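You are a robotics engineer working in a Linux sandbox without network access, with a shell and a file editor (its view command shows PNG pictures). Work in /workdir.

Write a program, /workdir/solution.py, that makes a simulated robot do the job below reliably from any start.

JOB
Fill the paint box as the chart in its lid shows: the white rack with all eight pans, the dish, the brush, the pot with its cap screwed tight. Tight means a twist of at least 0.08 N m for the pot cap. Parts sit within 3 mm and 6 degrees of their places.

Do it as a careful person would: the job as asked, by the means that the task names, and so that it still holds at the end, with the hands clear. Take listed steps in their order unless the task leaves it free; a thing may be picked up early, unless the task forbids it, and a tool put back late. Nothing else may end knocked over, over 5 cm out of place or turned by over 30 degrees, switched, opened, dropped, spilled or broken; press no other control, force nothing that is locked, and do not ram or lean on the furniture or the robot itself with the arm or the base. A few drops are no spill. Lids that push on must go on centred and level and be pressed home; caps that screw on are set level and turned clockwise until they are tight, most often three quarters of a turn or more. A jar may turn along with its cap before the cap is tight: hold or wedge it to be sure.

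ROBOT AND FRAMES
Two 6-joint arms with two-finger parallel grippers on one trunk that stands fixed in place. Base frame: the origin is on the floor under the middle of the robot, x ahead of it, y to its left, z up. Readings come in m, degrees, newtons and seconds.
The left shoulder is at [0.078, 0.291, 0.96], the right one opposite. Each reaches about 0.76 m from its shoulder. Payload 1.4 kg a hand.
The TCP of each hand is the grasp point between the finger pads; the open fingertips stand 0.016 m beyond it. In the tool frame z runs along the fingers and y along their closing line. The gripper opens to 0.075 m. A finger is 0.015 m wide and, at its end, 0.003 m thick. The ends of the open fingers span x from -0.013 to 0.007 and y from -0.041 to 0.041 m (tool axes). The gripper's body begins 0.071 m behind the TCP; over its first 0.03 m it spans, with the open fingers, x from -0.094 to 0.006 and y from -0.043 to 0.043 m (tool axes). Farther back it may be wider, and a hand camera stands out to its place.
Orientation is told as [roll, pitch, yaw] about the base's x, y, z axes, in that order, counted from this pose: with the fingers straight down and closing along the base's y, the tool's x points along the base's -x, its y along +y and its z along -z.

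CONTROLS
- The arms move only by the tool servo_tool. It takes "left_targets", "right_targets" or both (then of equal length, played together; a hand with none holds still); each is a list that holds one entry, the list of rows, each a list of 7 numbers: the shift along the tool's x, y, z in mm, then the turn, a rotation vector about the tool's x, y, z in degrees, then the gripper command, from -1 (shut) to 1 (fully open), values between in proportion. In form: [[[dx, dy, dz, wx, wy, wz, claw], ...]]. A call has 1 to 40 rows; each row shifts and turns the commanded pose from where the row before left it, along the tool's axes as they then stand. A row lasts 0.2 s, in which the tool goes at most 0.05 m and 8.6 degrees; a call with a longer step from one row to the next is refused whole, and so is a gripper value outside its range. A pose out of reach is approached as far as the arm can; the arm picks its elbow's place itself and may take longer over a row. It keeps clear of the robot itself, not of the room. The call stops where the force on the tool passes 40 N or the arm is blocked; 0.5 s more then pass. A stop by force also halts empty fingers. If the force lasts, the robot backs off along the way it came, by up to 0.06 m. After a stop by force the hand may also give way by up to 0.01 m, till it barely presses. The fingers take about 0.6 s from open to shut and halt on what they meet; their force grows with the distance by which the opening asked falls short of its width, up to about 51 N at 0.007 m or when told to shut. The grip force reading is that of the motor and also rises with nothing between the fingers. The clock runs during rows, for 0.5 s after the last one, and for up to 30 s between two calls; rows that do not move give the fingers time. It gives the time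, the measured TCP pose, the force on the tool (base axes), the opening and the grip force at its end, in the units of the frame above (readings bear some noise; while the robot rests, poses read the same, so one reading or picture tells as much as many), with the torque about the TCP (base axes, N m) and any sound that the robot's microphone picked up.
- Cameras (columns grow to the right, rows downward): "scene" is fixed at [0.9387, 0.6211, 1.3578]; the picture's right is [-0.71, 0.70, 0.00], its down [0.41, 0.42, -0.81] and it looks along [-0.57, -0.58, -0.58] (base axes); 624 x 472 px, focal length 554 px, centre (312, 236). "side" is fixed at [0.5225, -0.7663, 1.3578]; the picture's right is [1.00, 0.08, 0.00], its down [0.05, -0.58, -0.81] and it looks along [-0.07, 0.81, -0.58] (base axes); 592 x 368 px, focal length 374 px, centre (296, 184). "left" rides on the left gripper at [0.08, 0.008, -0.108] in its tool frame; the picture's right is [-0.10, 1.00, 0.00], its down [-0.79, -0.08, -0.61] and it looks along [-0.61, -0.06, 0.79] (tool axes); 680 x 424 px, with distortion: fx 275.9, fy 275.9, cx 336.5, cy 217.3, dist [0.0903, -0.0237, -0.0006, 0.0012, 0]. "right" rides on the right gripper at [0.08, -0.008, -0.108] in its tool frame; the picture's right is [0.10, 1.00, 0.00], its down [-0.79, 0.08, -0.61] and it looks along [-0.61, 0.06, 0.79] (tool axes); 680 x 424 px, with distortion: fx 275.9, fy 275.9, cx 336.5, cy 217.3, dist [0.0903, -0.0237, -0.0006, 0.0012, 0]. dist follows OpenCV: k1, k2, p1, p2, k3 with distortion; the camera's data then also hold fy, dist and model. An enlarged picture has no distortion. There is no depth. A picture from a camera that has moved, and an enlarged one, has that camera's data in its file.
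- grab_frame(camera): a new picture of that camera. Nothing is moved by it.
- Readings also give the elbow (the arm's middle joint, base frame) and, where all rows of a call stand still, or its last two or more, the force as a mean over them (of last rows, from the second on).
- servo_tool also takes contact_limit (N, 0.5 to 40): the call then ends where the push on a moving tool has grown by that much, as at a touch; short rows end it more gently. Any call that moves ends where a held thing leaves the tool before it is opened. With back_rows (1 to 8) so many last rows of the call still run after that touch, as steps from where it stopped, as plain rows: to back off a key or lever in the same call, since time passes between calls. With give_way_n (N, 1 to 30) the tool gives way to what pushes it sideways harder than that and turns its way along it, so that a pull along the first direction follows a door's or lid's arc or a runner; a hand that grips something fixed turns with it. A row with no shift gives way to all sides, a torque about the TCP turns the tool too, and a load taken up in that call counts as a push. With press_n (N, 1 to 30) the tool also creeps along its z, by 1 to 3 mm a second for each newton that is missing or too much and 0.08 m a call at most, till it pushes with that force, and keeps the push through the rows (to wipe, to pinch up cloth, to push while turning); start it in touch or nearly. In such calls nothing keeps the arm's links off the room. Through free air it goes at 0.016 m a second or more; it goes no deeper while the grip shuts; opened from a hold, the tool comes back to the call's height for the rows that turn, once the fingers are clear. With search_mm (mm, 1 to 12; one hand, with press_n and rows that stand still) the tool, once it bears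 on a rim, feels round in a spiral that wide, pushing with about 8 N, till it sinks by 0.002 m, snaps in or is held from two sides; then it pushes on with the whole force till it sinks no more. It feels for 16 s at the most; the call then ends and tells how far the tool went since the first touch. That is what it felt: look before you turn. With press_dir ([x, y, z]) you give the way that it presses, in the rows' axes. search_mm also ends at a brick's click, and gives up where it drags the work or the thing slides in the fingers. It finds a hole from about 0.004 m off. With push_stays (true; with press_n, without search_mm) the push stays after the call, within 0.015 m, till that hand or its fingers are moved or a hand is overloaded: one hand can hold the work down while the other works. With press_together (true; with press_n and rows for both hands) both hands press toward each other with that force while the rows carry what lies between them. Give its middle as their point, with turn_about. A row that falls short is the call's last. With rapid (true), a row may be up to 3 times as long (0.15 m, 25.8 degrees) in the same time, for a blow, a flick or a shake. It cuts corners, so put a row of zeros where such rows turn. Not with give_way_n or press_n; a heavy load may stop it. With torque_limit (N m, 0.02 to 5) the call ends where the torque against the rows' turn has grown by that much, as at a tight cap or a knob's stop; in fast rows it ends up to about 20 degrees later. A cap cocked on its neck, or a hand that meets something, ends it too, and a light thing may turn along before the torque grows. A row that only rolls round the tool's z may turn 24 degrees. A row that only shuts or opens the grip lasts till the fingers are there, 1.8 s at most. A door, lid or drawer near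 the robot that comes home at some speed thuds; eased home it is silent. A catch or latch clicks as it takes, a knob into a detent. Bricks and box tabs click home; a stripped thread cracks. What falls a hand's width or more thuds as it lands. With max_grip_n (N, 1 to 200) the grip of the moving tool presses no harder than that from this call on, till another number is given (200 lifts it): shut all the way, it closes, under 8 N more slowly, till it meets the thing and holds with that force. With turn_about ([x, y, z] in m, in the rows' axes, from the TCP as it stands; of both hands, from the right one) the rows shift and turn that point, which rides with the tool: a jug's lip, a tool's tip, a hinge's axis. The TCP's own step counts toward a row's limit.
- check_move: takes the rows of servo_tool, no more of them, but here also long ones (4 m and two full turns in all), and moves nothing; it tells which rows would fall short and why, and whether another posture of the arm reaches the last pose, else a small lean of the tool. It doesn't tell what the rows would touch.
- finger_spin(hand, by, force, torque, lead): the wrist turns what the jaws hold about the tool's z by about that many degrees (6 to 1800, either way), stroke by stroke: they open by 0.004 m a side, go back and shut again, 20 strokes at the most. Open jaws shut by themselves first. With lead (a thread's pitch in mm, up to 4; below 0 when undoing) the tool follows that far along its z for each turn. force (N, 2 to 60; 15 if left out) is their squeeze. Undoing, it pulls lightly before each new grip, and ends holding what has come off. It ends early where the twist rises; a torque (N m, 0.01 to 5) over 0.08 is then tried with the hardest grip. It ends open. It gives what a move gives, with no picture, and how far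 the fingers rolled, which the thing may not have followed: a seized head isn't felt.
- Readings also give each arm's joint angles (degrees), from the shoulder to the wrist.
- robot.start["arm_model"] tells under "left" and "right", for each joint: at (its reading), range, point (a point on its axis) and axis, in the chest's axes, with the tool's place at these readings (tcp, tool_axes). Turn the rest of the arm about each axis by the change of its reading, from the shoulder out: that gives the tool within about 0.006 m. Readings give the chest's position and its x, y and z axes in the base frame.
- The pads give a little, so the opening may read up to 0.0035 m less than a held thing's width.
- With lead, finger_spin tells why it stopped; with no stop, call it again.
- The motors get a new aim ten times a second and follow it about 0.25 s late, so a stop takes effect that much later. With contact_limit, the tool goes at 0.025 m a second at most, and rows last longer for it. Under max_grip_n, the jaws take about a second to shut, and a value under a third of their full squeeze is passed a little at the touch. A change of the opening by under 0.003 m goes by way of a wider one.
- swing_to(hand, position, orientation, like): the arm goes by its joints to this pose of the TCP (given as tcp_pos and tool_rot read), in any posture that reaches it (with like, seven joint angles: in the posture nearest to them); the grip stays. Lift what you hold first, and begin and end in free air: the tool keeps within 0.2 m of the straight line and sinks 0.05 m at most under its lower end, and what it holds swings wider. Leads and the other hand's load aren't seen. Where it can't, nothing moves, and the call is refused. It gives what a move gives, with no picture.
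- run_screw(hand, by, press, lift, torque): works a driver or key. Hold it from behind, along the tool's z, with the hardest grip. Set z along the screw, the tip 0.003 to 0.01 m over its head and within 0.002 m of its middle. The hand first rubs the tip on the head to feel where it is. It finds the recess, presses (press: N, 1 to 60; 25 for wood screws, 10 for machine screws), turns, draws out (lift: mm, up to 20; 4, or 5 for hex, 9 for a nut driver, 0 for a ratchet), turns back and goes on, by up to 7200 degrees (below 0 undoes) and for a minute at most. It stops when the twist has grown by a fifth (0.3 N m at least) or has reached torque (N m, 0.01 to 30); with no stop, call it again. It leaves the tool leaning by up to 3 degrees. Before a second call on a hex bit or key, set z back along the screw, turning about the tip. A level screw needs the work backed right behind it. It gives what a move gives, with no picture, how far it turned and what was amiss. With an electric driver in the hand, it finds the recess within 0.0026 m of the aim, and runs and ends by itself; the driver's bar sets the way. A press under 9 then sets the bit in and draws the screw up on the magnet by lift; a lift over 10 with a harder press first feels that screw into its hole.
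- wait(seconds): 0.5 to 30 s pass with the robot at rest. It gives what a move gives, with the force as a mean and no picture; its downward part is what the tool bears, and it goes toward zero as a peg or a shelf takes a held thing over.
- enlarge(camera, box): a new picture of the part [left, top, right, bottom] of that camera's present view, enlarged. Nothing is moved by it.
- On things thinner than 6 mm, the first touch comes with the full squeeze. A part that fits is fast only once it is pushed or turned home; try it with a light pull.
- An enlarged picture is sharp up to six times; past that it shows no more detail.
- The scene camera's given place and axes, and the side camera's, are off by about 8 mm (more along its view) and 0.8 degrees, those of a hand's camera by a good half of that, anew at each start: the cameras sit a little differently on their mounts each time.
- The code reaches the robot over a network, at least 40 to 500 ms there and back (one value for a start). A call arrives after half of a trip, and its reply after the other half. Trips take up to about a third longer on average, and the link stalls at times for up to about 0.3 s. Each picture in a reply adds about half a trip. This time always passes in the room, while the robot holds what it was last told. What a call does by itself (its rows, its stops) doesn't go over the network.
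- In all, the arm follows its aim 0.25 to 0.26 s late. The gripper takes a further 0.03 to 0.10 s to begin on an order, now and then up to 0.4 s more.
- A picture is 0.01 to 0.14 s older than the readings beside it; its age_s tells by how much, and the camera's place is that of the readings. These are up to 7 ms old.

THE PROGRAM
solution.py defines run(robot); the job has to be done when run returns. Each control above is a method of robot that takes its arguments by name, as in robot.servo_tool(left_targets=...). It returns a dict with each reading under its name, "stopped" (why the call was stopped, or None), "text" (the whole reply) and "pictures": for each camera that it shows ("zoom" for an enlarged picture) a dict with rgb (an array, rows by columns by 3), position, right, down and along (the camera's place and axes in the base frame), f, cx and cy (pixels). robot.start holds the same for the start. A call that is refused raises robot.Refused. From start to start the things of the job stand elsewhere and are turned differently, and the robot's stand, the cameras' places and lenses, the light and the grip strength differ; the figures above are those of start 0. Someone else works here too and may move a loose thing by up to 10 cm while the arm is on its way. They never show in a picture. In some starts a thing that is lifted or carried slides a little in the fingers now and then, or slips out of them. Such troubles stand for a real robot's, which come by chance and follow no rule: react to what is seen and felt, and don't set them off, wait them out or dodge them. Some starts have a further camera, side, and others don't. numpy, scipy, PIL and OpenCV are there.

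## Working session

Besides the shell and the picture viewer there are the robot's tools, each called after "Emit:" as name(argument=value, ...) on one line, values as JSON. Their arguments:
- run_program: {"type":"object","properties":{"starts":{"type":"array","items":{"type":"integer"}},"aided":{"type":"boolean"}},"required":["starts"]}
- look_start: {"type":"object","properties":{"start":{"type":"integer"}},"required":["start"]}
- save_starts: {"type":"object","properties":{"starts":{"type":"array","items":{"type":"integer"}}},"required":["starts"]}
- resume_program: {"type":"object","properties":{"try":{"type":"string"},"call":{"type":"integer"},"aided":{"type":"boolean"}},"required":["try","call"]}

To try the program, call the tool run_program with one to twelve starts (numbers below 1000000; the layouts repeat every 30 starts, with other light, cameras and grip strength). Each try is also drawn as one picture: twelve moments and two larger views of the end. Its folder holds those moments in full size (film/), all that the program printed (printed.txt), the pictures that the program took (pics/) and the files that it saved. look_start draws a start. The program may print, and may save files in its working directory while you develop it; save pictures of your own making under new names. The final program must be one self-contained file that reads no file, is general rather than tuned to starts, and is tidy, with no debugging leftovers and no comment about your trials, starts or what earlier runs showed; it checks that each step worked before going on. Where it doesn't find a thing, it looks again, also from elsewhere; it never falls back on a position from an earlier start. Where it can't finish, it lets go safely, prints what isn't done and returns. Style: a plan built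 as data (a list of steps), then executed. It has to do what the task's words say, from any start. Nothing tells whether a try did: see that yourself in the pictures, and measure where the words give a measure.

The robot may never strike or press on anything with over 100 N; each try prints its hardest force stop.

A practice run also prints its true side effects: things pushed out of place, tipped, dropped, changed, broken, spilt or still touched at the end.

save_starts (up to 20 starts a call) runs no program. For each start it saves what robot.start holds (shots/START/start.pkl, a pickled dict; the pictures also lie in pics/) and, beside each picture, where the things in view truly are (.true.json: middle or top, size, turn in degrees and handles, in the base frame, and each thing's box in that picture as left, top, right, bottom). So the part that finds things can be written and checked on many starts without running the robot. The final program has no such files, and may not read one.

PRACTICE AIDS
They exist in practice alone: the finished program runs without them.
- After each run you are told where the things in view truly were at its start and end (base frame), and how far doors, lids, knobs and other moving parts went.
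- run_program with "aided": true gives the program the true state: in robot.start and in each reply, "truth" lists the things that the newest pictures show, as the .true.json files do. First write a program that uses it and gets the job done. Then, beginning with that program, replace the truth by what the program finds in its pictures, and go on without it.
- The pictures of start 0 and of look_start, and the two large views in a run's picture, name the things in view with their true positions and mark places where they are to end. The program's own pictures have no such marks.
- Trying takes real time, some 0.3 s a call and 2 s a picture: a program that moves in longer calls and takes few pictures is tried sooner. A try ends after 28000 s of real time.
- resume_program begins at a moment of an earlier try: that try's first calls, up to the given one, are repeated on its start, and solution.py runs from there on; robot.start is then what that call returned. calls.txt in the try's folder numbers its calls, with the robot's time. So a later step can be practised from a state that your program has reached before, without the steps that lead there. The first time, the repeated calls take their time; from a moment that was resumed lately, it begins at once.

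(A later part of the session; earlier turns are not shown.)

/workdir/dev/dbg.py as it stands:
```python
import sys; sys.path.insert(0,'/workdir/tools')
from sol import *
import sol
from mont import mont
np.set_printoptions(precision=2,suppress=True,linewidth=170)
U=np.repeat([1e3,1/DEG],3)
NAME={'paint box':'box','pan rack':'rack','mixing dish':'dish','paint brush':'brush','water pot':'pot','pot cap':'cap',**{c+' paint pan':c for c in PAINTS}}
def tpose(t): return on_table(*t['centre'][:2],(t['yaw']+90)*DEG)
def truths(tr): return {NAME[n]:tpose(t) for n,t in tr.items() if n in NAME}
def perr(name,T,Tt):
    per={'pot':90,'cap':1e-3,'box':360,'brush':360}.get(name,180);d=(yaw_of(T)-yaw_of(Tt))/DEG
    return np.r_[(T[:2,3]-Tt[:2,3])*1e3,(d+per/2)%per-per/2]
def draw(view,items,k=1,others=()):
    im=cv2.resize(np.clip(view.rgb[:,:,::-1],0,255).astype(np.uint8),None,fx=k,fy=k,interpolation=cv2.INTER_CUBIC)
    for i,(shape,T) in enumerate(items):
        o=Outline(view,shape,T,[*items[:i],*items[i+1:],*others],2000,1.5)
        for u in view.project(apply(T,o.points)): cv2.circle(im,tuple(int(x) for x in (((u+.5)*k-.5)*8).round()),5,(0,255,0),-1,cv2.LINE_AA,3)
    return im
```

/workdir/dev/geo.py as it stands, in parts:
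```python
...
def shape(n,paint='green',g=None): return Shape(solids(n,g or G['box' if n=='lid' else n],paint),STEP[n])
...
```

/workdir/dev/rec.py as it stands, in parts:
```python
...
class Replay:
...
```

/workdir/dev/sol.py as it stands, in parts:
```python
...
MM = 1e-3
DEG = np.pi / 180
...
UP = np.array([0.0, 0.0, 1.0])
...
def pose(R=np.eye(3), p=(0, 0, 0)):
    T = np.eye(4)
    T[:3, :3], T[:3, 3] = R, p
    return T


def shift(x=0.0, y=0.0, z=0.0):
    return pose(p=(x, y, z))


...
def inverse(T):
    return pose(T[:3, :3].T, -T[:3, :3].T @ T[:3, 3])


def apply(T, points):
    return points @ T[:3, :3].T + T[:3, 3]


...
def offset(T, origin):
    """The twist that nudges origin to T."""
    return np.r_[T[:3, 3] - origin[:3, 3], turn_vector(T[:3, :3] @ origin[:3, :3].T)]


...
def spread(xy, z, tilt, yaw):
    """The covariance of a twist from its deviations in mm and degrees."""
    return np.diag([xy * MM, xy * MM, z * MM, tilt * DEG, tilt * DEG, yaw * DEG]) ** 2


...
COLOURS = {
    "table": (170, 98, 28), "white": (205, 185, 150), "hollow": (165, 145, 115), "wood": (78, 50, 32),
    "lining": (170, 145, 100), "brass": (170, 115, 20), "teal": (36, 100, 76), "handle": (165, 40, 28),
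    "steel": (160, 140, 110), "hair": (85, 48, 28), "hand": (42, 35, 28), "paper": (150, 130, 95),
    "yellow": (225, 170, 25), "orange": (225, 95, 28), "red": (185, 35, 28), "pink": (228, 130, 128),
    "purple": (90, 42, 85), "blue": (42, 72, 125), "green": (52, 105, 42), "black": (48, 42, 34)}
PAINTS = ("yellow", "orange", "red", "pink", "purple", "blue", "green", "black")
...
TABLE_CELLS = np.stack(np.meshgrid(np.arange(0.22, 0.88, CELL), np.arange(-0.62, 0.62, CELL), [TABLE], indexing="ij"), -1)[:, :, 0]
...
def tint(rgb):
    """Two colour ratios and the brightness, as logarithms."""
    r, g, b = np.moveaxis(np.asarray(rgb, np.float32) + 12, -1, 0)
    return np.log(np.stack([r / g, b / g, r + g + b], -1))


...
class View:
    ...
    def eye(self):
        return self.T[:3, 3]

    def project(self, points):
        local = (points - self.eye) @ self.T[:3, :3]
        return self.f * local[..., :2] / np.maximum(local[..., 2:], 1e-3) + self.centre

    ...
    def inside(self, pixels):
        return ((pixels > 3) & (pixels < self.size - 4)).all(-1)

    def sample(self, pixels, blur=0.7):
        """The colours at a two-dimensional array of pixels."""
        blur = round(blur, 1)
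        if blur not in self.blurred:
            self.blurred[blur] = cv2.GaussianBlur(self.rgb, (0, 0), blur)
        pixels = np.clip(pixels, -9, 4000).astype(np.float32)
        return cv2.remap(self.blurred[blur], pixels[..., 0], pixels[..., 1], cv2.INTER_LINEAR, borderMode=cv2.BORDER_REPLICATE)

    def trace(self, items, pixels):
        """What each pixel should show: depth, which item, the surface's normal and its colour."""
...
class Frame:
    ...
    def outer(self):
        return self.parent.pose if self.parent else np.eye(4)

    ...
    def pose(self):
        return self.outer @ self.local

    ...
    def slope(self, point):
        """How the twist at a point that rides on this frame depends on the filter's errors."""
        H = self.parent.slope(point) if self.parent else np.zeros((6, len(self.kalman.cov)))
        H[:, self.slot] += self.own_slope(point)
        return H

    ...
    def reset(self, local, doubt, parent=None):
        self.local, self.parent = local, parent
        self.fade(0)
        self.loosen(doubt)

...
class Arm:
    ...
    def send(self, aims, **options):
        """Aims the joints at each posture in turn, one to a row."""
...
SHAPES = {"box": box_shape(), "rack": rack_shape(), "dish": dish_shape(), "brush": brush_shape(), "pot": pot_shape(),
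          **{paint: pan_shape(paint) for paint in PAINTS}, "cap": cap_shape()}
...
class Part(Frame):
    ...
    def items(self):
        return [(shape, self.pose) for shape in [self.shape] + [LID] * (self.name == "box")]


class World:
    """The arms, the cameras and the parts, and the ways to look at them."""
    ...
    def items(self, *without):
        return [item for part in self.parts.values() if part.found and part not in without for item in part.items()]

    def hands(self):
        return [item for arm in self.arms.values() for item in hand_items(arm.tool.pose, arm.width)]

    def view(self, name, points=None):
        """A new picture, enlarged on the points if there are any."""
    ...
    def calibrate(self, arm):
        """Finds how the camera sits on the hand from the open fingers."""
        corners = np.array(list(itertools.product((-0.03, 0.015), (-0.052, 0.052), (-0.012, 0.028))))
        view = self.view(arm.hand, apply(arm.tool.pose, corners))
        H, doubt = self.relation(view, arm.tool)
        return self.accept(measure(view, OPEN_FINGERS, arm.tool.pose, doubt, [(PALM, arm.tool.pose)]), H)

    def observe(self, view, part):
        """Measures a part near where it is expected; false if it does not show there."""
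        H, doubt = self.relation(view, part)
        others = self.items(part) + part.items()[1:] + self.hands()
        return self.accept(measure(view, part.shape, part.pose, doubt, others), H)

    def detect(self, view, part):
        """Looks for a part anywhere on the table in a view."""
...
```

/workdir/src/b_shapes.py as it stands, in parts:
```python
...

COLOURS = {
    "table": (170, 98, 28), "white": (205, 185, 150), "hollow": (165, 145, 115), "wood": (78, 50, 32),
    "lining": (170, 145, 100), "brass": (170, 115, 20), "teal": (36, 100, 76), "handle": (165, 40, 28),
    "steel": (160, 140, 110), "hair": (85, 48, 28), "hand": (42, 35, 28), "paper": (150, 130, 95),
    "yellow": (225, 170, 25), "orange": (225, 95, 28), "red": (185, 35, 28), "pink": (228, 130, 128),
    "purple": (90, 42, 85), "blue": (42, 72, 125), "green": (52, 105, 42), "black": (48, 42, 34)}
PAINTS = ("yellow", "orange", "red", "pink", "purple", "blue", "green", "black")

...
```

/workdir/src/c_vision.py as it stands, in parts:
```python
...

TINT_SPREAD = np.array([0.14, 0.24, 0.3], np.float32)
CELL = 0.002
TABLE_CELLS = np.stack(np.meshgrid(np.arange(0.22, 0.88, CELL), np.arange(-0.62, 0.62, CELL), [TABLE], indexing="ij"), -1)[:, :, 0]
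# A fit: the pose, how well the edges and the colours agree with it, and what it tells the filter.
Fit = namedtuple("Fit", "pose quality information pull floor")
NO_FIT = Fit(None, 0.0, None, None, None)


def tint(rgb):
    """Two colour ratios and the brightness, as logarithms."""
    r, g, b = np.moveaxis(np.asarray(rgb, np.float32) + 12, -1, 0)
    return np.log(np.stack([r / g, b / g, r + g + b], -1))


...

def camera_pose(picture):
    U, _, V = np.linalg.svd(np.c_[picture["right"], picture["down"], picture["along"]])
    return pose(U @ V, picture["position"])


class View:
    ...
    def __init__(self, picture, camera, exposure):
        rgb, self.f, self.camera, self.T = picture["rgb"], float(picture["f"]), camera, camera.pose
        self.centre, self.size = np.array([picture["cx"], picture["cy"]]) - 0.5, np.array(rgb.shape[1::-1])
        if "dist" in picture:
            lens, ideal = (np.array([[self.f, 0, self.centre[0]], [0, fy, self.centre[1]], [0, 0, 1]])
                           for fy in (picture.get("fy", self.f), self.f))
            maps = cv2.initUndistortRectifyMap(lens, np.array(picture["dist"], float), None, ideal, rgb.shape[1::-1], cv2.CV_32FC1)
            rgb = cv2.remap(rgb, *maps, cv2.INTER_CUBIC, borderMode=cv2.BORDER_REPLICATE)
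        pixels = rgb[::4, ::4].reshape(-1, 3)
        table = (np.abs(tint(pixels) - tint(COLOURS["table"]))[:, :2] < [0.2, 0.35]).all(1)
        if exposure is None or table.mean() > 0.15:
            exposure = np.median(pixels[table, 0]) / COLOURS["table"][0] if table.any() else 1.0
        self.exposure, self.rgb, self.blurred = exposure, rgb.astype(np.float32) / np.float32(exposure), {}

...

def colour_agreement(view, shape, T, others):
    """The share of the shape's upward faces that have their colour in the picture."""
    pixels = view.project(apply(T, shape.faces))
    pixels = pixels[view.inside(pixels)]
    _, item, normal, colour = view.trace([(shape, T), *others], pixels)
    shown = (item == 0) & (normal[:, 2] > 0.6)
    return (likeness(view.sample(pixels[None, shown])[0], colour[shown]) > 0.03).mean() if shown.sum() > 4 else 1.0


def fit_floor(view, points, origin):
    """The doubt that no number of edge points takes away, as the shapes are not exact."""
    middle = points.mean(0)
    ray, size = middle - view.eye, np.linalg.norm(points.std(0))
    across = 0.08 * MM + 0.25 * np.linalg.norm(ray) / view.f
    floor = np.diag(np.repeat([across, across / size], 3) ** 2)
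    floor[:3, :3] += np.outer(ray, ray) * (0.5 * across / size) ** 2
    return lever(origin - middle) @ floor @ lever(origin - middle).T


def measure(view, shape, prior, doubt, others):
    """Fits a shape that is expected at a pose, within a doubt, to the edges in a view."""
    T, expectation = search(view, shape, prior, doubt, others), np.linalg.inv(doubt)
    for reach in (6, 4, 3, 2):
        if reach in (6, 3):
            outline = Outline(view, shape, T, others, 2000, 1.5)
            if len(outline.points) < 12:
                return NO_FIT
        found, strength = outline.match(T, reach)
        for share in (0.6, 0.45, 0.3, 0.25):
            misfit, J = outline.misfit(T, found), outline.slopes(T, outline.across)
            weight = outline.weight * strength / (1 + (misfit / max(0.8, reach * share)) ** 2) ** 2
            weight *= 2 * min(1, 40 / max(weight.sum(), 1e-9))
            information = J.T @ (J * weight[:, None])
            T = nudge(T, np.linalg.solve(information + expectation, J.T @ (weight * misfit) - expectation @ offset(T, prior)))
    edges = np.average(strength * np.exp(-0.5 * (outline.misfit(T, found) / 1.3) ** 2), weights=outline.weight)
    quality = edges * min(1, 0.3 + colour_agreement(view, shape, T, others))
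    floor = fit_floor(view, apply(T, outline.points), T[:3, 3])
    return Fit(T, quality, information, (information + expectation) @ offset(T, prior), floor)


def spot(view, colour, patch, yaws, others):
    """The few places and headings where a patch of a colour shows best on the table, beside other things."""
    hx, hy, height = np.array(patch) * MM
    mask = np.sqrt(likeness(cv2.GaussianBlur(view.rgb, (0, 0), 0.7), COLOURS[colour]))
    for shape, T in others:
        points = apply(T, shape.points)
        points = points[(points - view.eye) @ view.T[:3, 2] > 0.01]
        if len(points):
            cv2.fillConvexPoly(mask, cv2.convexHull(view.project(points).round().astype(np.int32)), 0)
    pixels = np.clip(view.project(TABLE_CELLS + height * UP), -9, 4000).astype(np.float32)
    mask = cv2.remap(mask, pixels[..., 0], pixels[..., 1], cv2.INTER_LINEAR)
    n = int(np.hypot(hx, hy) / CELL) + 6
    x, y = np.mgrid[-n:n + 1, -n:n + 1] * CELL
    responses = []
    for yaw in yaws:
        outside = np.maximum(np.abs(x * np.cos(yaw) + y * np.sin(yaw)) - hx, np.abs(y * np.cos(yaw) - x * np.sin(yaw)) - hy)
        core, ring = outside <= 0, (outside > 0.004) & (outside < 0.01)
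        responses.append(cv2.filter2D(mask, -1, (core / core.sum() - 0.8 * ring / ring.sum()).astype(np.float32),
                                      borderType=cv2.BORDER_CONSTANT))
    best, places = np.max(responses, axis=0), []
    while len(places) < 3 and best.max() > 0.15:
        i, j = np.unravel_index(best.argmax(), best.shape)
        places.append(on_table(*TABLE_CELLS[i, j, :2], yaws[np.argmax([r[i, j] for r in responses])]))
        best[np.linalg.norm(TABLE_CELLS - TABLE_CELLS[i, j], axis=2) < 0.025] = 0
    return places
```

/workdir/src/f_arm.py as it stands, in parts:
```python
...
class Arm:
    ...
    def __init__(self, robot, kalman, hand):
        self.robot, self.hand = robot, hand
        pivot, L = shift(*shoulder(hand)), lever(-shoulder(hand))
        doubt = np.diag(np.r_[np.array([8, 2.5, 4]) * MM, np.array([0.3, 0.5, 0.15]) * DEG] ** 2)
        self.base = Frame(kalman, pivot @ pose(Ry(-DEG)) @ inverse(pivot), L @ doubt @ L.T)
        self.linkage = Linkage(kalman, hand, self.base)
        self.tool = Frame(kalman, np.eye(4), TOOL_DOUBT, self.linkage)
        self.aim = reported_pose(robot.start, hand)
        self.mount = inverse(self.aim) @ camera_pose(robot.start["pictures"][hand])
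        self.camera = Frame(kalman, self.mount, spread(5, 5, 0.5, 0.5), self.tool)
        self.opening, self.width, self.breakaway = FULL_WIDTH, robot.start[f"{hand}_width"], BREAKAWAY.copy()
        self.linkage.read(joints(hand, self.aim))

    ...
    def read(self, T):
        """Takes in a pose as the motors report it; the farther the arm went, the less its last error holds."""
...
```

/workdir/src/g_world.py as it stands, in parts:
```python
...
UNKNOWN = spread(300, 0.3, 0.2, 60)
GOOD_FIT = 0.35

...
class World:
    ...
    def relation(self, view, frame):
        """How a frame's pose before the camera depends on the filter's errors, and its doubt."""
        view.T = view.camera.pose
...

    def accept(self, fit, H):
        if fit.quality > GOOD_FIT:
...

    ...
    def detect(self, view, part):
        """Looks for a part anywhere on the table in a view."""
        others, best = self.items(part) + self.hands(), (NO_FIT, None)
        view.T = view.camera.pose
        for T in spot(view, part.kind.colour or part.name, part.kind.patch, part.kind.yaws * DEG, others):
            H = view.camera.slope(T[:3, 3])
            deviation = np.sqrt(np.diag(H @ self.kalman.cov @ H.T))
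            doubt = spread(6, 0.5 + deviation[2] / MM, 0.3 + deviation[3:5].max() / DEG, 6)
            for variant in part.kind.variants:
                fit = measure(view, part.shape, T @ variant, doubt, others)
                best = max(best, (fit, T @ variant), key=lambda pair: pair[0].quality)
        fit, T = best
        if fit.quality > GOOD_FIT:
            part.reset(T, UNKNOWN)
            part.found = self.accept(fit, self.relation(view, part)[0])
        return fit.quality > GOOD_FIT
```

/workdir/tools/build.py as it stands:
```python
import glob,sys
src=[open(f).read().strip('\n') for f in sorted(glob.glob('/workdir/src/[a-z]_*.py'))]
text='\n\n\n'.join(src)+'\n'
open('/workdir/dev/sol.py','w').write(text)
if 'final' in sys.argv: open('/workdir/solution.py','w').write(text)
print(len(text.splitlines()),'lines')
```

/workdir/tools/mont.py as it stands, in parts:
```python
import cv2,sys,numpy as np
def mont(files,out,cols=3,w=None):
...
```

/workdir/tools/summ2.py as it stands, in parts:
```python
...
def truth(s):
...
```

View /workdir/view/a.png

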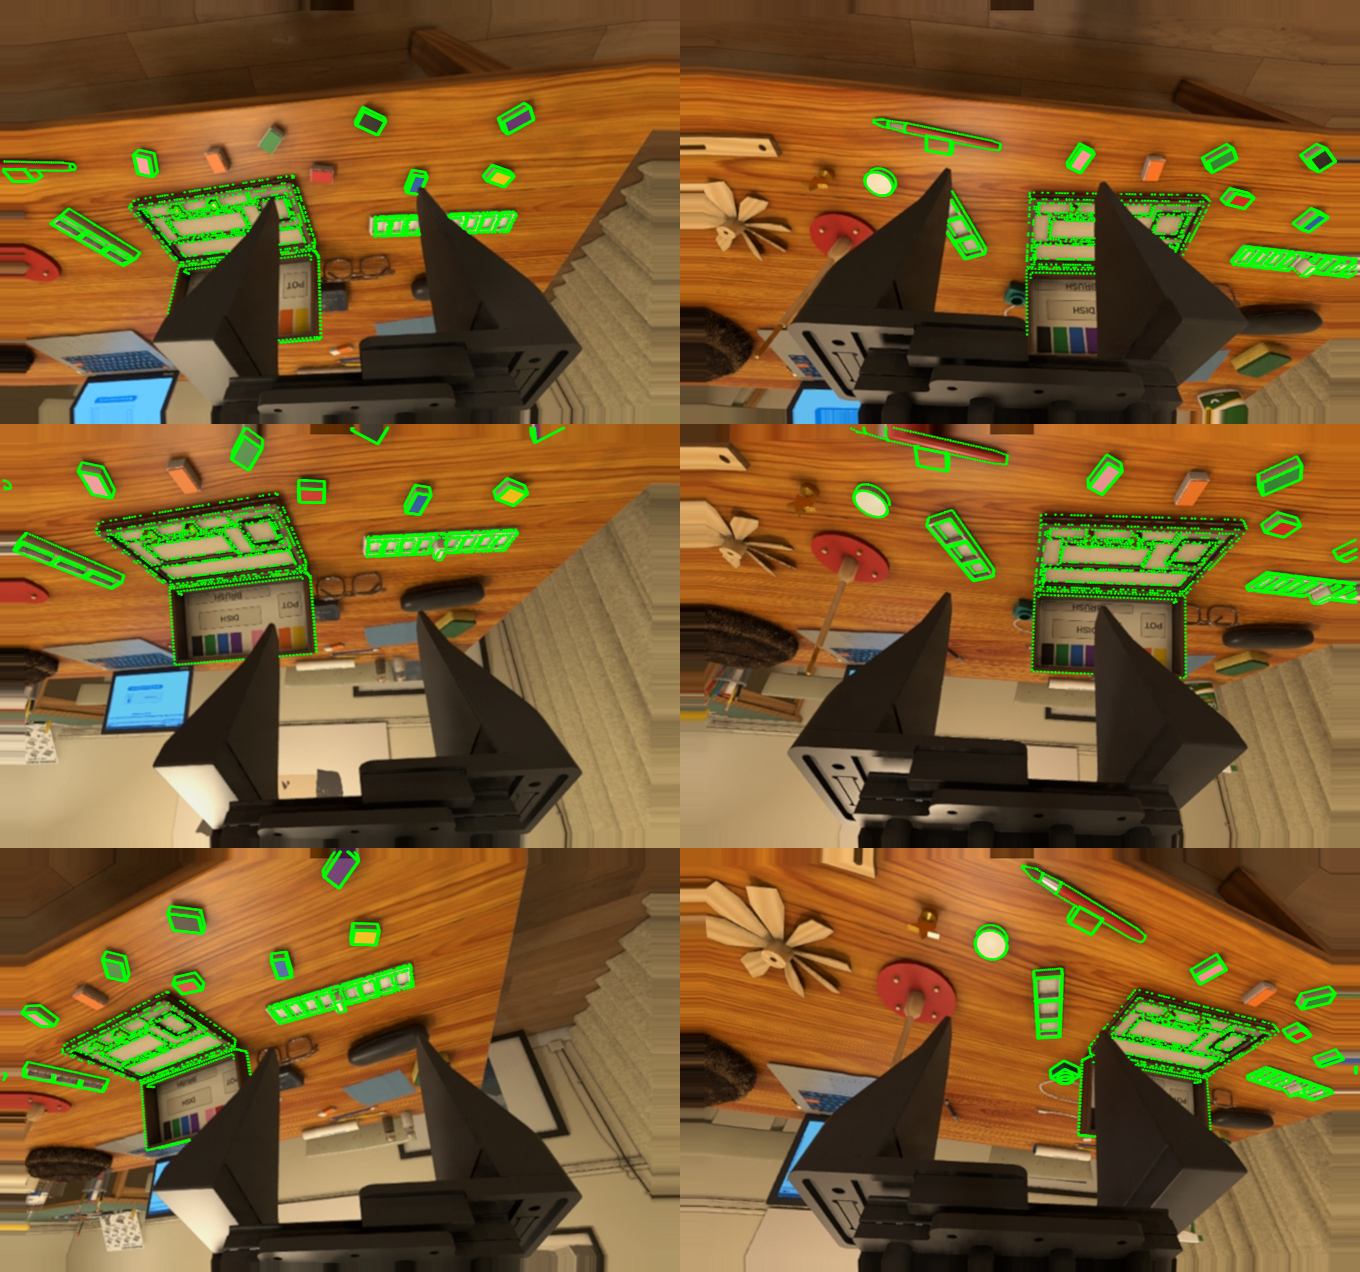

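```bash
cd /workdir && cat > tools/s2.py <<'E'
import sys,time; sys.path.insert(0,'dev')
from dbg import *
from rec import *
from summ2 import truth
oc=sol.colour_agreement
C={}
for st in (0,1,2,5,6,7,8,9,10,12,13,14):
    r=Replay(f'011_start{st}');w=World(r);tr=truths(truth(st))
    sol.colour_agreement=lambda *a:1
    for n,p in w.parts.items():
        if n in tr: p.reset(tr[n],spread(1,.3,.2,1));p.found=True
    for k in range(4):
        for h,a in w.arms.items():
            a.send([a.q])
            if r.log[r.i+1][0]=='servo_tool': a.send([a.q])
            if k in (0,3): w.calibrate(a)
            v=w.view(h)
            for n,p in w.parts.items():
                if p.found and w.observe(v,p):
                    v.T=v.camera.pose;px=v.project(apply(p.pose,p.shape.faces));px=px[v.inside(px)]
                    it=[(p.shape,p.pose),*w.items(p),*p.items()[1:],*w.hands()];ok=np.ones(len(px),bool);ref=v.trace(it,px)
                    for d in ((1.2,0),(-1.2,0),(0,1.2),(0,-1.2)): t=v.trace(it,px+d);ok&=(t[1]==0)&(abs(t[3]-ref[3]).max(1)<1)
                    for c,rgb in COLOURS.items():
                        s=ok&(abs(ref[3]-rgb).max(1)<8)
                        if s.sum()>3 and c not in ('paper','table'): C.setdefault(c+('' if c!='white' else n if n not in PAINTS else 'pan'),[]).append(np.median(v.sample(px[None,s])[0],0))
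            px=v.project(TABLE_CELLS[70:180:9,150:450:15].reshape(-1,3));px=px[v.inside(px)];px=px[v.trace(w.items()+w.hands(),px)[1]<0]
            C.setdefault('table',[]).extend(v.sample(px[None,::9])[0])
    print(st,*[(offset(inverse(a.mount)@a.camera.local,np.eye(4))*U).round(1) for a in w.arms.values()],flush=True)
pickle.dump(C,open('view/C.pkl','wb'))
for c,x in C.items():
    x=np.array(x);t=tint(x);print(c,len(x),np.median(x,0).round(),np.percentile(x,5,0).round(),np.percentile(x,95,0).round(),'tint',np.median(t,0),np.percentile(t,3,0),np.percentile(t,97,0))
E
python tools/s2.py
```

```text
0 [-5.3 -4.4 -0.8  0.3 -0.1  0.1] [-4.9  3.3  5.3 -0.1  0.2  0.1]
1 [ 3.  -0.7  0.3  0.4  0.  -0.2] [ 1.5 -3.  -0.1  0.3  0.2 -0.1]
2 [-1.1 -3.5  7.3  0.1  0.   0.1] [ 1.  -3.7  2.2 -0.1 -0.2 -0.2]
5 [ 2.4 -2.6  0.1  0.4 -0.1 -0.1] [-1.  -1.5 -3.5  0.   0.3  0. ]
6 [ 1.8 -4.5 -3.6  0.2 -0.1 -0.2] [1.5 0.6 1.9 0.5 0.3 0.2]
7 [ 0.2  2.5 -5.1 -0.3 -0.5 -0.5] [ 0.1  1.8  4.3  0.4 -0.1 -0.2]
8 [ 0.9 -1.7 -3.   0.3 -0.4  0.3] [-0.4  3.7 -5.1  0.4  0.3  0. ]
9 [-2.1  0.6 -7.3  0.1 -0.3  0.1] [ 2.1  3.3 -4.  -0.4  0.1  0.1]
10 [-5.8 -1.4 -0.4  0.1 -0.2  0.1] [ 1.9 -0.9 -9.9 -0.1 -0.3  0.1]
12 [ 0.3  0.2 -0.9  0.2 -0.3 -0.5] [-2.8 -2.8  2.1 -0.1  0.7  0.3]
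13 [ 2.5  5.5 -4.7  0.5 -0.2 -0.1] [ 0.3 -0.6  2.3  0.3  0.1 -0.3]
14 [-3.6  1.4 -5.6  0.2 -0.5  0.1] [ 0.6 -1.1  6.2 -0.4 -0.3  0.4]
wood 85 [102.  69.  46.] [88. 58. 34.] [123.  93.  70.] tint [ 0.32 -0.35  5.53] [ 0.24 -0.47  5.37] [ 0.37 -0.24  5.79]
lining 96 [188. 159. 114.] [180. 150. 105.] [207. 178. 128.] tint [ 0.16 -0.31  6.21] [ 0.13 -0.35  6.15] [ 0.19 -0.26  6.33]
hair 85 [102.  69.  46.] [88. 58. 34.] [123.  93.  70.] tint [ 0.32 -0.35  5.53] [ 0.24 -0.47  5.37] [ 0.37 -0.24  5.79]
hollow 161 [199. 177. 141.] [158. 137. 109.] [222. 201. 165.] tint [ 0.12 -0.21  6.32] [ 0.08 -0.24  6.04] [ 0.17 -0.11  6.45]
steel 161 [199. 177. 141.] [158. 137. 109.] [222. 201. 165.] tint [ 0.12 -0.21  6.32] [ 0.08 -0.24  6.04] [ 0.17 -0.11  6.45]
handle 38 [182.  66.  46.] [157.  49.  32.] [200.  89.  70.] tint [ 0.93 -0.26  5.8 ] [ 0.7  -0.35  5.58] [ 1.1  -0.18  6.  ]
yellow 74 [238. 194.  48.] [220. 179.  22.] [258. 207.  87.] tint [ 0.21 -1.24  6.25] [ 0.13 -1.76  6.14] [ 0.26 -0.75  6.34]
red 76 [203.  55.  39.] [187.  42.  30.] [216.  94.  75.] tint [ 1.17 -0.25  5.81] [ 0.59 -0.32  5.69] [ 1.34 -0.17  6.03]
pink 80 [242. 151. 150.] [226. 137. 134.] [261. 167. 164.] tint [ 0.45 -0.01  6.37] [ 0.34 -0.03  6.26] [0.53 0.03 6.47]
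purple 74 [119.  66. 120.] [106.  54. 105.] [142.  95. 138.] tint [0.49 0.46 5.82] [0.34 0.25 5.71] [0.59 0.64 6.02]
blue 70 [ 68.  98. 159.] [ 56.  91. 145.] [105. 123. 176.] tint [-0.31  0.42  5.89] [-0.44  0.26  5.8 ] [-0.11  0.5   6.08]
green 78 [ 68. 133.  59.] [ 55. 123.  52.] [105. 152.  84.] tint [-0.56 -0.7   5.69] [-0.74 -0.78  5.59] [-0.33 -0.51  5.95]
hand 85 [67. 56. 43.] [55. 46. 34.] [101.  89.  73.] tint [ 0.14 -0.21  5.31] [ 0.09 -0.27  5.14] [ 0.19 -0.15  5.71]
black 85 [67. 56. 43.] [55. 46. 34.] [101.  89.  73.] tint [ 0.14 -0.21  5.31] [ 0.09 -0.27  5.14] [ 0.19 -0.15  5.71]
table 1653 [168.  92.  28.] [64. 35. 10.] [201. 124.  64.] tint [ 0.52 -0.88  5.78] [ 0.33 -1.19  4.89] [ 0.64 -0.44  6.05]
whiterack 50 [234. 216. 174.] [180. 122.  68.] [249. 232. 190.] tint [ 0.08 -0.19  6.5 ] [ 0.03 -0.85  5.77] [ 0.46 -0.15  6.56]
teal 65 [ 51. 101.  83.] [30. 56. 45.] [ 76. 116.  93.] tint [-0.53 -0.19  5.62] [-0.74 -0.27  5.  ] [-0.31 -0.13  5.78]
orange 74 [241. 120.  47.] [223. 109.  31.] [256. 138.  73.] tint [ 0.64 -0.81  6.09] [ 0.53 -1.08  5.98] [ 0.72 -0.55  6.21]
whitecap 56 [239. 219. 180.] [217. 199. 162.] [256. 234. 196.] tint [ 0.09 -0.2   6.52] [ 0.02 -0.24  6.33] [ 0.16 -0.14  6.59]
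whitedish 2 [230. 213. 172.] [230. 207. 164.] [231. 218. 180.] tint [ 0.08 -0.2   6.48] [ 0.05 -0.22  6.46] [ 0.1  -0.18  6.5 ]
```

```bash
cd /workdir && python - <<'E'
p='/workdir/src/b_shapes.py';s=open(p).read()
a=s.index('COLOURS = {');b=s.index('PAINTS =')
s=s[:a]+'''COLOURS = {
    "table": (170, 94, 30), "white": (236, 217, 177), "hollow": (195, 173, 137), "wood": (95, 62, 42),
    "lining": (188, 159, 114), "brass": (190, 130, 25), "teal": (48, 98, 80), "handle": (182, 62, 43),
    "steel": (180, 158, 125), "hair": (100, 58, 35), "hand": (45, 38, 30),
    "yellow": (238, 194, 48), "orange": (241, 120, 47), "red": (203, 60, 44), "pink": (242, 151, 150),
    "purple": (120, 69, 120), "blue": (71, 100, 160), "green": (71, 134, 62), "black": (68, 57, 44)}
'''+s[b:]
open(p,'w').write(s)
p='/workdir/src/c_vision.py';s=open(p).read()
s=s.replace("TINT_SPREAD = np.array([0.14, 0.24, 0.3], np.float32)\n","SHEEN = np.array([18, 16, 14])\n")
a=s.index('def tint(');b=s.index('def camera_pose')
s=s[:a]+'''def mismatch(rgb, colour):
    """The squared distance of colours from a material's, which shade may darken and sheen may lighten."""
    colour = np.asarray(colour, np.float32)
    cov = 0.17 ** 2 * np.outer(colour, colour) + np.outer(SHEEN, SHEEN) + 55 * np.eye(3)
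    return (((rgb - colour) @ np.linalg.cholesky(np.linalg.inv(cov)).astype(np.float32)) ** 2).sum(-1)


def likeness(rgb, colour):
    """The chance that colours are a material's, rather than the table's or something else's."""
    own, table = (np.exp(-0.5 * mismatch(rgb, c)) for c in (colour, COLOURS["table"]))
    return own / (own + table + 0.003)


'''+s[b:]
s=s.replace('''        pixels = rgb[::4, ::4].reshape(-1, 3)
        table = (np.abs(tint(pixels) - tint(COLOURS["table"]))[:, :2] < [0.2, 0.35]).all(1)
''','''        red, green, blue = rgb[::4, ::4].reshape(-1, 3).T + 1.0
        table = (np.abs(green / red - 0.54) < 0.1) & (blue / red < 0.28)
''').replace("np.median(pixels[table, 0])","np.median(red[table])")
s=s.replace('''    return (likeness(view.sample(pixels[None, shown])[0], colour[shown]) > 0.03).mean() if shown.sum() > 4 else 1.0
''','''    if shown.sum() < 5:
        return 1.0
    seen, colour = view.sample(pixels[None, shown])[0], colour[shown].round()
    return sum(likeness(seen[(colour == c).all(1)], c).sum() for c in np.unique(colour, axis=0)) / len(seen)
''')
s=s.replace("mask = np.sqrt(likeness(cv2.GaussianBlur(view.rgb, (0, 0), 0.7), COLOURS[colour]))","mask = likeness(cv2.GaussianBlur(view.rgb, (0, 0), 0.7), COLOURS[colour])")
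open(p,'w').write(s)
p='/workdir/src/f_arm.py';s=open(p).read()
s=s.replace("spread(5, 5, 0.5, 0.5), self.tool","spread(3, 5, 0.4, 0.4), self.tool")
open(p,'w').write(s)
E
python tools/build.py
cat > tools/s3.py <<'E'
import sys,time; sys.path.insert(0,'dev')
from dbg import *
from rec import *
from summ2 import truth
Q=[]
om=sol.measure
def m(*a):
    f=om(*a);Q.append(f);return f
sol.measure=m
S={}
for st in map(int,sys.argv[1].split(',')):
    r=Replay(f'011_start{st}');w=World(r);tr=truths(truth(st));t0=time.time();line=''
    for k in range(4):
        for h,a in w.arms.items():
            a.send([a.q])
            if r.log[r.i+1][0]=='servo_tool': a.send([a.q])
            if k in (0,3): w.calibrate(a)
            v=w.view(h)
            for p in w.parts.values():
                if p.found: w.observe(v,p)
            for n,p in w.parts.items():
                Q.clear()
                if not p.found and w.detect(v,p) and k>0: line+=f' {n}@{k}{h[0]}'
                for f in Q:
                    if f.quality>0:
                        e=perr(n,f.pose,tr[n]);S.setdefault((n,bool(np.abs(e[:2]).max()<45 and abs(e[2])<20)),[]).append(f.quality)
    E=np.array([perr(n,p.pose,tr[n]) for n,p in w.parts.items() if p.found])
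    print(st,'%.0fs'%(time.time()-t0),line,'missing',[n for n,p in w.parts.items() if not p.found],'mean',E.mean(0).round(1),'max',np.abs(E-E.mean(0)).max(0).round(1),flush=True)
for n in SHAPES: print(n,'true',np.sort(S.get((n,True),[]))[:12].round(2),'false',np.sort(S.get((n,False),[]))[::-1][:4].round(2))
E
python tools/s3.py 0,1,2,5,6,7,8,9,10,12,13,14
```

```text
949 lines
0 7s  missing [] mean [ 25.  -15.6   0.1] max [206.9 202.6   4.2]
1 8s  box@1l missing [] mean [ 0.7  0.1 -5.8] max [ 5.6  5.4 82. ]
2 8s  dish@1r missing [] mean [ 39.    3.3 -12.6] max [384.6  22.9 164.9]
5 8s  missing [] mean [ 7.3 -5.4 -0.4] max [104.2  71.3   1.6]
6 8s  pot@1r missing [] mean [ 42.2 -46.6   0.6] max [448.4 458.8  13.6]
7 8s  box@1l missing [] mean [ 16.2 -54.6  -4.1] max [132.8 738.3  84.4]
8 6s  missing [] mean [ 9.1 -9.2 -1. ] max [6.1 2.8 1. ]
9 6s  cap@2l missing [] mean [ 8.1 48.8  0.4] max [195.9 642.7   0.9]
10 6s  missing [] mean [  6.8 -65.9   2.2] max [117.1 790.2  85.8]
12 6s  missing [] mean [ 1.2 -1.5 -0.1] max [2.6 1.3 0.9]
13 5s  missing [] mean [ 21.7 -52.7  -5.5] max [315.6 740.6  79.1]
14 6s  missing [] mean [11.5 14.1  1.3] max [8.9 4.  1.3]
box true [0.34 0.41 0.6  0.66 0.67 0.69 0.69 0.7  0.7  0.72 0.73 0.75] false [0.71 0.36 0.32 0.26]
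rack true [0.46 0.5  0.51 0.51 0.51 0.53 0.56 0.58 0.59 0.6  0.61 0.61] false [0.44 0.41 0.4  0.39]
dish true [0.47 0.47 0.6  0.61 0.65 0.66 0.66 0.67 0.68 0.73 0.73 0.74] false [0.64 0.52 0.42 0.27]
brush true [0.36 0.46 0.52 0.53 0.59 0.61 0.62 0.71 0.72 0.73 0.8  0.82] false [0.63 0.55 0.55 0.55]
pot true [0.23 0.25 0.32 0.33 0.66 0.67 0.68 0.71 0.72 0.72 0.73 0.73] false [0.7]
yellow true [0.56 0.75 0.82 0.83 0.86 0.87 0.88 0.89 0.91 0.91 0.95 0.95] false [0.07 0.06 0.06 0.05]
orange true [0.54 0.54 0.62 0.66 0.69 0.8  0.82 0.83 0.84 0.89 0.93 0.93] false [0.34 0.34 0.33 0.32]
red true [0.72 0.78 0.8  0.81 0.81 0.82 0.86 0.88 0.89 0.94] false [0.57 0.56 0.51 0.45]
pink true [0.83 0.85 0.86 0.88 0.88 0.89 0.9  0.91 0.92 0.96] false [0.63 0.41 0.35 0.24]
purple true [0.84 0.87 0.89 0.89 0.93 0.93 0.94 0.94 0.95 0.96 0.97] false [0.76]
blue true [0.81 0.83 0.84 0.88 0.89 0.91 0.93 0.96 0.97 0.97 0.97] false [0.51]
green true [0.85 0.85 0.86 0.89 0.91 0.93 0.93 0.94 0.95 0.96 0.96 0.98] false [0.44 0.44 0.33 0.26]
black true [0.22 0.58 0.64 0.65 0.65 0.7  0.71 0.82 0.86 0.87 0.9  0.91] false [0.82 0.46 0.42 0.41]
cap true [0.75 0.8  0.81 0.81 0.85 0.86 0.86 0.87 0.88 0.88] false [0.64 0.57 0.47 0.46]
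```

```bash
cd /workdir && python - <<'E'
p='/workdir/src/c_vision.py';s=open(p).read()
s=s.replace('''# A fit: the pose, how well the edges and the colours agree with it, and what it tells the filter.
Fit = namedtuple("Fit", "pose quality information pull floor")
NO_FIT = Fit(None, 0.0, None, None, None)''','''# A fit: the pose, how well edges and colours agree with it, the share in view, and what it tells the filter.
Fit = namedtuple("Fit", "pose quality shown information pull floor")
NO_FIT = Fit(None, 0.0, 0.0, None, None, None)''')
a=s.index('def colour_agreement');b=s.index('def fit_floor')
s=s[:a]+'''def surface_check(view, shape, T, others):
    """The share of a shape that is in view, and the share of its upward faces that have their colour."""
    pixels = view.project(apply(T, shape.faces))
    alone = view.trace([(shape, T)], pixels)[1] == 0
    _, item, normal, colour = view.trace([(shape, T), *others], pixels)
    shown = (item == 0) & view.inside(pixels)
    share, upward = shown.sum() / max(alone.sum(), 1), shown & (normal[:, 2] > 0.6)
    if upward.sum() < 5:
        return share, 1.0
    seen, colour = view.sample(pixels[None, upward])[0], colour[upward].round()
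    return share, sum(likeness(seen[(colour == c).all(1)], c).sum() for c in np.unique(colour, axis=0)) / len(seen)


'''+s[b:]
s=s.replace('''    quality = edges * min(1, 0.3 + colour_agreement(view, shape, T, others))
''','''    shown, colours = surface_check(view, shape, T, others)
''').replace("return Fit(T, quality, information,","return Fit(T, edges * min(1, 0.25 + colours), shown, information,")
open(p,'w').write(s)
p='/workdir/src/g_world.py';s=open(p).read()
a=s.index('        others, best = self.items(part)')
s=s[:a]+'''        others, best = self.items(part) + self.hands(), (0, None, None)
        view.T = view.camera.pose
        for T in spot(view, part.kind.colour or part.name, part.kind.patch, part.kind.yaws * DEG, others):
            H = view.camera.slope(T[:3, 3])
            deviation = np.sqrt(np.diag(H @ self.kalman.cov @ H.T))
            doubt = spread(0.1 * part.shape.radius / MM + 4, 0.5 + deviation[2] / MM, 0.3 + deviation[3:5].max() / DEG, 6)
            for variant in part.kind.variants:
                fit = measure(view, part.shape, T @ variant, doubt, others)
                best = max(best, (fit.quality * min(1, fit.shown + 0.2), fit, T @ variant), key=lambda entry: entry[0])
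        score, fit, T = best
        if score > SURE_FIT:
            part.reset(T, UNKNOWN)
            part.found = self.accept(fit, self.relation(view, part)[0])
        return score > SURE_FIT
'''
s=s.replace("GOOD_FIT = 0.35","GOOD_FIT, SURE_FIT = 0.35, 0.5")
open(p,'w').write(s)
E
python tools/build.py
cat > tools/s3.py <<'E'
import sys,time; sys.path.insert(0,'dev')
from dbg import *
from rec import *
from summ2 import truth
Q=[]
om=sol.measure
def m(*a):
    f=om(*a);Q.append(f);return f
sol.measure=m
S={};ims=[]
for st in map(int,sys.argv[1].split(',')):
    r=Replay(f'011_start{st}');w=World(r);tr=truths(truth(st));t0=time.time();line=''
    for k in range(4):
        for h,a in w.arms.items():
            a.send([a.q])
            if r.log[r.i+1][0]=='servo_tool': a.send([a.q])
            if k in (0,3): w.calibrate(a)
            v=w.view(h)
            for p in w.parts.values():
                if p.found: w.observe(v,p)
            for n,p in w.parts.items():
                Q.clear()
                if n!='box' and not w.parts['box'].found: break
                if not p.found and w.detect(v,p) and k>0: line+=f' {n}@{k}{h[0]}'
                for f in Q:
                    if f.quality>0:
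                        D=w.parts['box'].pose[:3,3]-tr['box'][:3,3] if w.parts['box'].found else 0*UP
                        e=perr(n,f.pose,shift(*D)@tr[n]);ok=bool(np.abs(e[:2]).max()<45 and abs(e[2])<20);sc=f.quality*min(1,f.shown+.2);S.setdefault((n,ok),[]).append(sc)
                        if not ok and sc>.43 and n!='brush':
                            u=v.project(f.pose[:3,3]).astype(int);im=np.pad(draw(v,[(p.shape,f.pose)],2),((90,90),(90,90),(0,0)))[max(2*u[1],0):2*u[1]+180,max(2*u[0],0):2*u[0]+180].copy();cv2.putText(im,f'{st} {n} {sc:.2f}',(2,12),0,.45,(255,255,255));ims.append(im)
    E=np.array([perr(n,p.pose,tr[n]) for n,p in w.parts.items() if p.found])
    print(st,'%.0fs'%(time.time()-t0),line,'missing',[n for n,p in w.parts.items() if not p.found],'mean',E.mean(0).round(1),'max',np.abs(E-E.mean(0)).max(0).round(1),flush=True)
for n in SHAPES: print(n,'true',np.sort(S.get((n,True),[]))[:12].round(2),'false',np.sort(S.get((n,False),[]))[::-1][:4].round(2))
if ims: mont(ims,'view/a.png',6)
E
python tools/s3.py 0,1,2,5,6,7,8,9,10,12,13,14
```

```text
950 lines
0 7s  missing [] mean [ 8.4 -1.   0.3] max [2.9 2.3 1.9]
1 7s  box@1r rack@1r dish@1r brush@1r pot@1r yellow@1r orange@1r red@1r pink@1r purple@1r green@1r black@1r cap@1r blue@2l missing [] mean [-1.2  2.8  0.6] max [4.  3.1 2.2]
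2 8s  dish@1r missing [] mean [9.6 1.9 0.2] max [3.4 1.2 1.3]
5 6s  missing [] mean [-1.1 -0.8 -0.5] max [4.6 1.9 1.7]
6 7s  pot@1r missing [] mean [ 4.2 -2.8 -0.1] max [2.8 1.5 0.7]
7 7s  box@1l rack@1l dish@1l brush@1l pot@1l yellow@1l orange@1l red@1l pink@1l purple@1l blue@1l cap@1l green@1r black@1r missing [] mean [7.7 2.9 0.6] max [5.5 1.3 4. ]
8 6s  missing [] mean [ 9.1 -8.3 -0.9] max [5.1 2.3 0.9]
9 7s  missing ['cap'] mean [-6.6  1.5  0.9] max [4.6 3.2 0.9]
10 7s  box@1l rack@1l dish@1l pot@1l yellow@1l orange@1l red@1l pink@1l purple@1l blue@1l green@1l black@1l brush@1r cap@1r missing [] mean [-3.2 -2.4 -0.4] max [6.4 1.  1.2]
12 7s  missing [] mean [ 0.6 -2.7 -0.4] max [3.4 1.9 0.9]
13 7s  rack@1l black@1r missing [] mean [ 8.9 21.8  6.5] max [173.4 248.9  78. ]
14 6s  missing [] mean [11.9 14.6  1.4] max [9.6 4.1 1.4]
box true [0.5  0.55 0.64 0.64 0.7  0.7  0.7  0.72 0.74 0.74 0.74 0.74] false [0.33 0.33 0.31 0.28]
rack true [0.4  0.48 0.49 0.58 0.59 0.6  0.6  0.6  0.6  0.61 0.61 0.62] false [0.48 0.37 0.35 0.34]
dish true [0.62 0.65 0.65 0.65 0.67 0.67 0.67 0.69 0.69 0.69 0.74 0.74] false [0.55 0.52 0.26 0.25]
brush true [0.38 0.42 0.42 0.42 0.43 0.46 0.47 0.49 0.5  0.51 0.55 0.55] false [0.57 0.57 0.57 0.55]
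pot true [0.66 0.67 0.73 0.74 0.74 0.79 0.79 0.79 0.8  0.8  0.8  0.82] false [0.71 0.44]
yellow true [0.52 0.64 0.75 0.81 0.83 0.85 0.86 0.88 0.91 0.91 0.92 0.94] false [0.16 0.1  0.08 0.05]
orange true [0.52 0.53 0.59 0.64 0.66 0.8  0.81 0.82 0.85 0.93 0.93 0.95] false [0.28 0.25 0.22 0.22]
red true [0.66 0.76 0.81 0.81 0.81 0.86 0.87 0.9  0.91 0.92 0.93 0.94] false [0.57 0.55 0.42 0.42]
pink true [0.85 0.86 0.88 0.88 0.89 0.89 0.9  0.92 0.92 0.95 0.96 0.96] false [0.29 0.22 0.18 0.16]
purple true [0.85 0.85 0.88 0.93 0.94 0.94 0.95 0.96 0.97 0.97 0.97 0.97] false []
blue true [0.81 0.83 0.83 0.84 0.88 0.91 0.92 0.96 0.96 0.97 0.97 0.97] false []
green true [0.8  0.81 0.85 0.86 0.89 0.91 0.93 0.93 0.94 0.94 0.96 0.98] false [0.47 0.42 0.41 0.31]
black true [0.58 0.65 0.66 0.7  0.7  0.87 0.9  0.91 0.93 0.95 0.97] false [0.59 0.49 0.47 0.46]
cap true [0.78 0.79 0.8  0.82 0.83 0.85 0.88 0.89 0.9  0.9  0.93] false [0.54 0.52 0.5  0.4 ]
```

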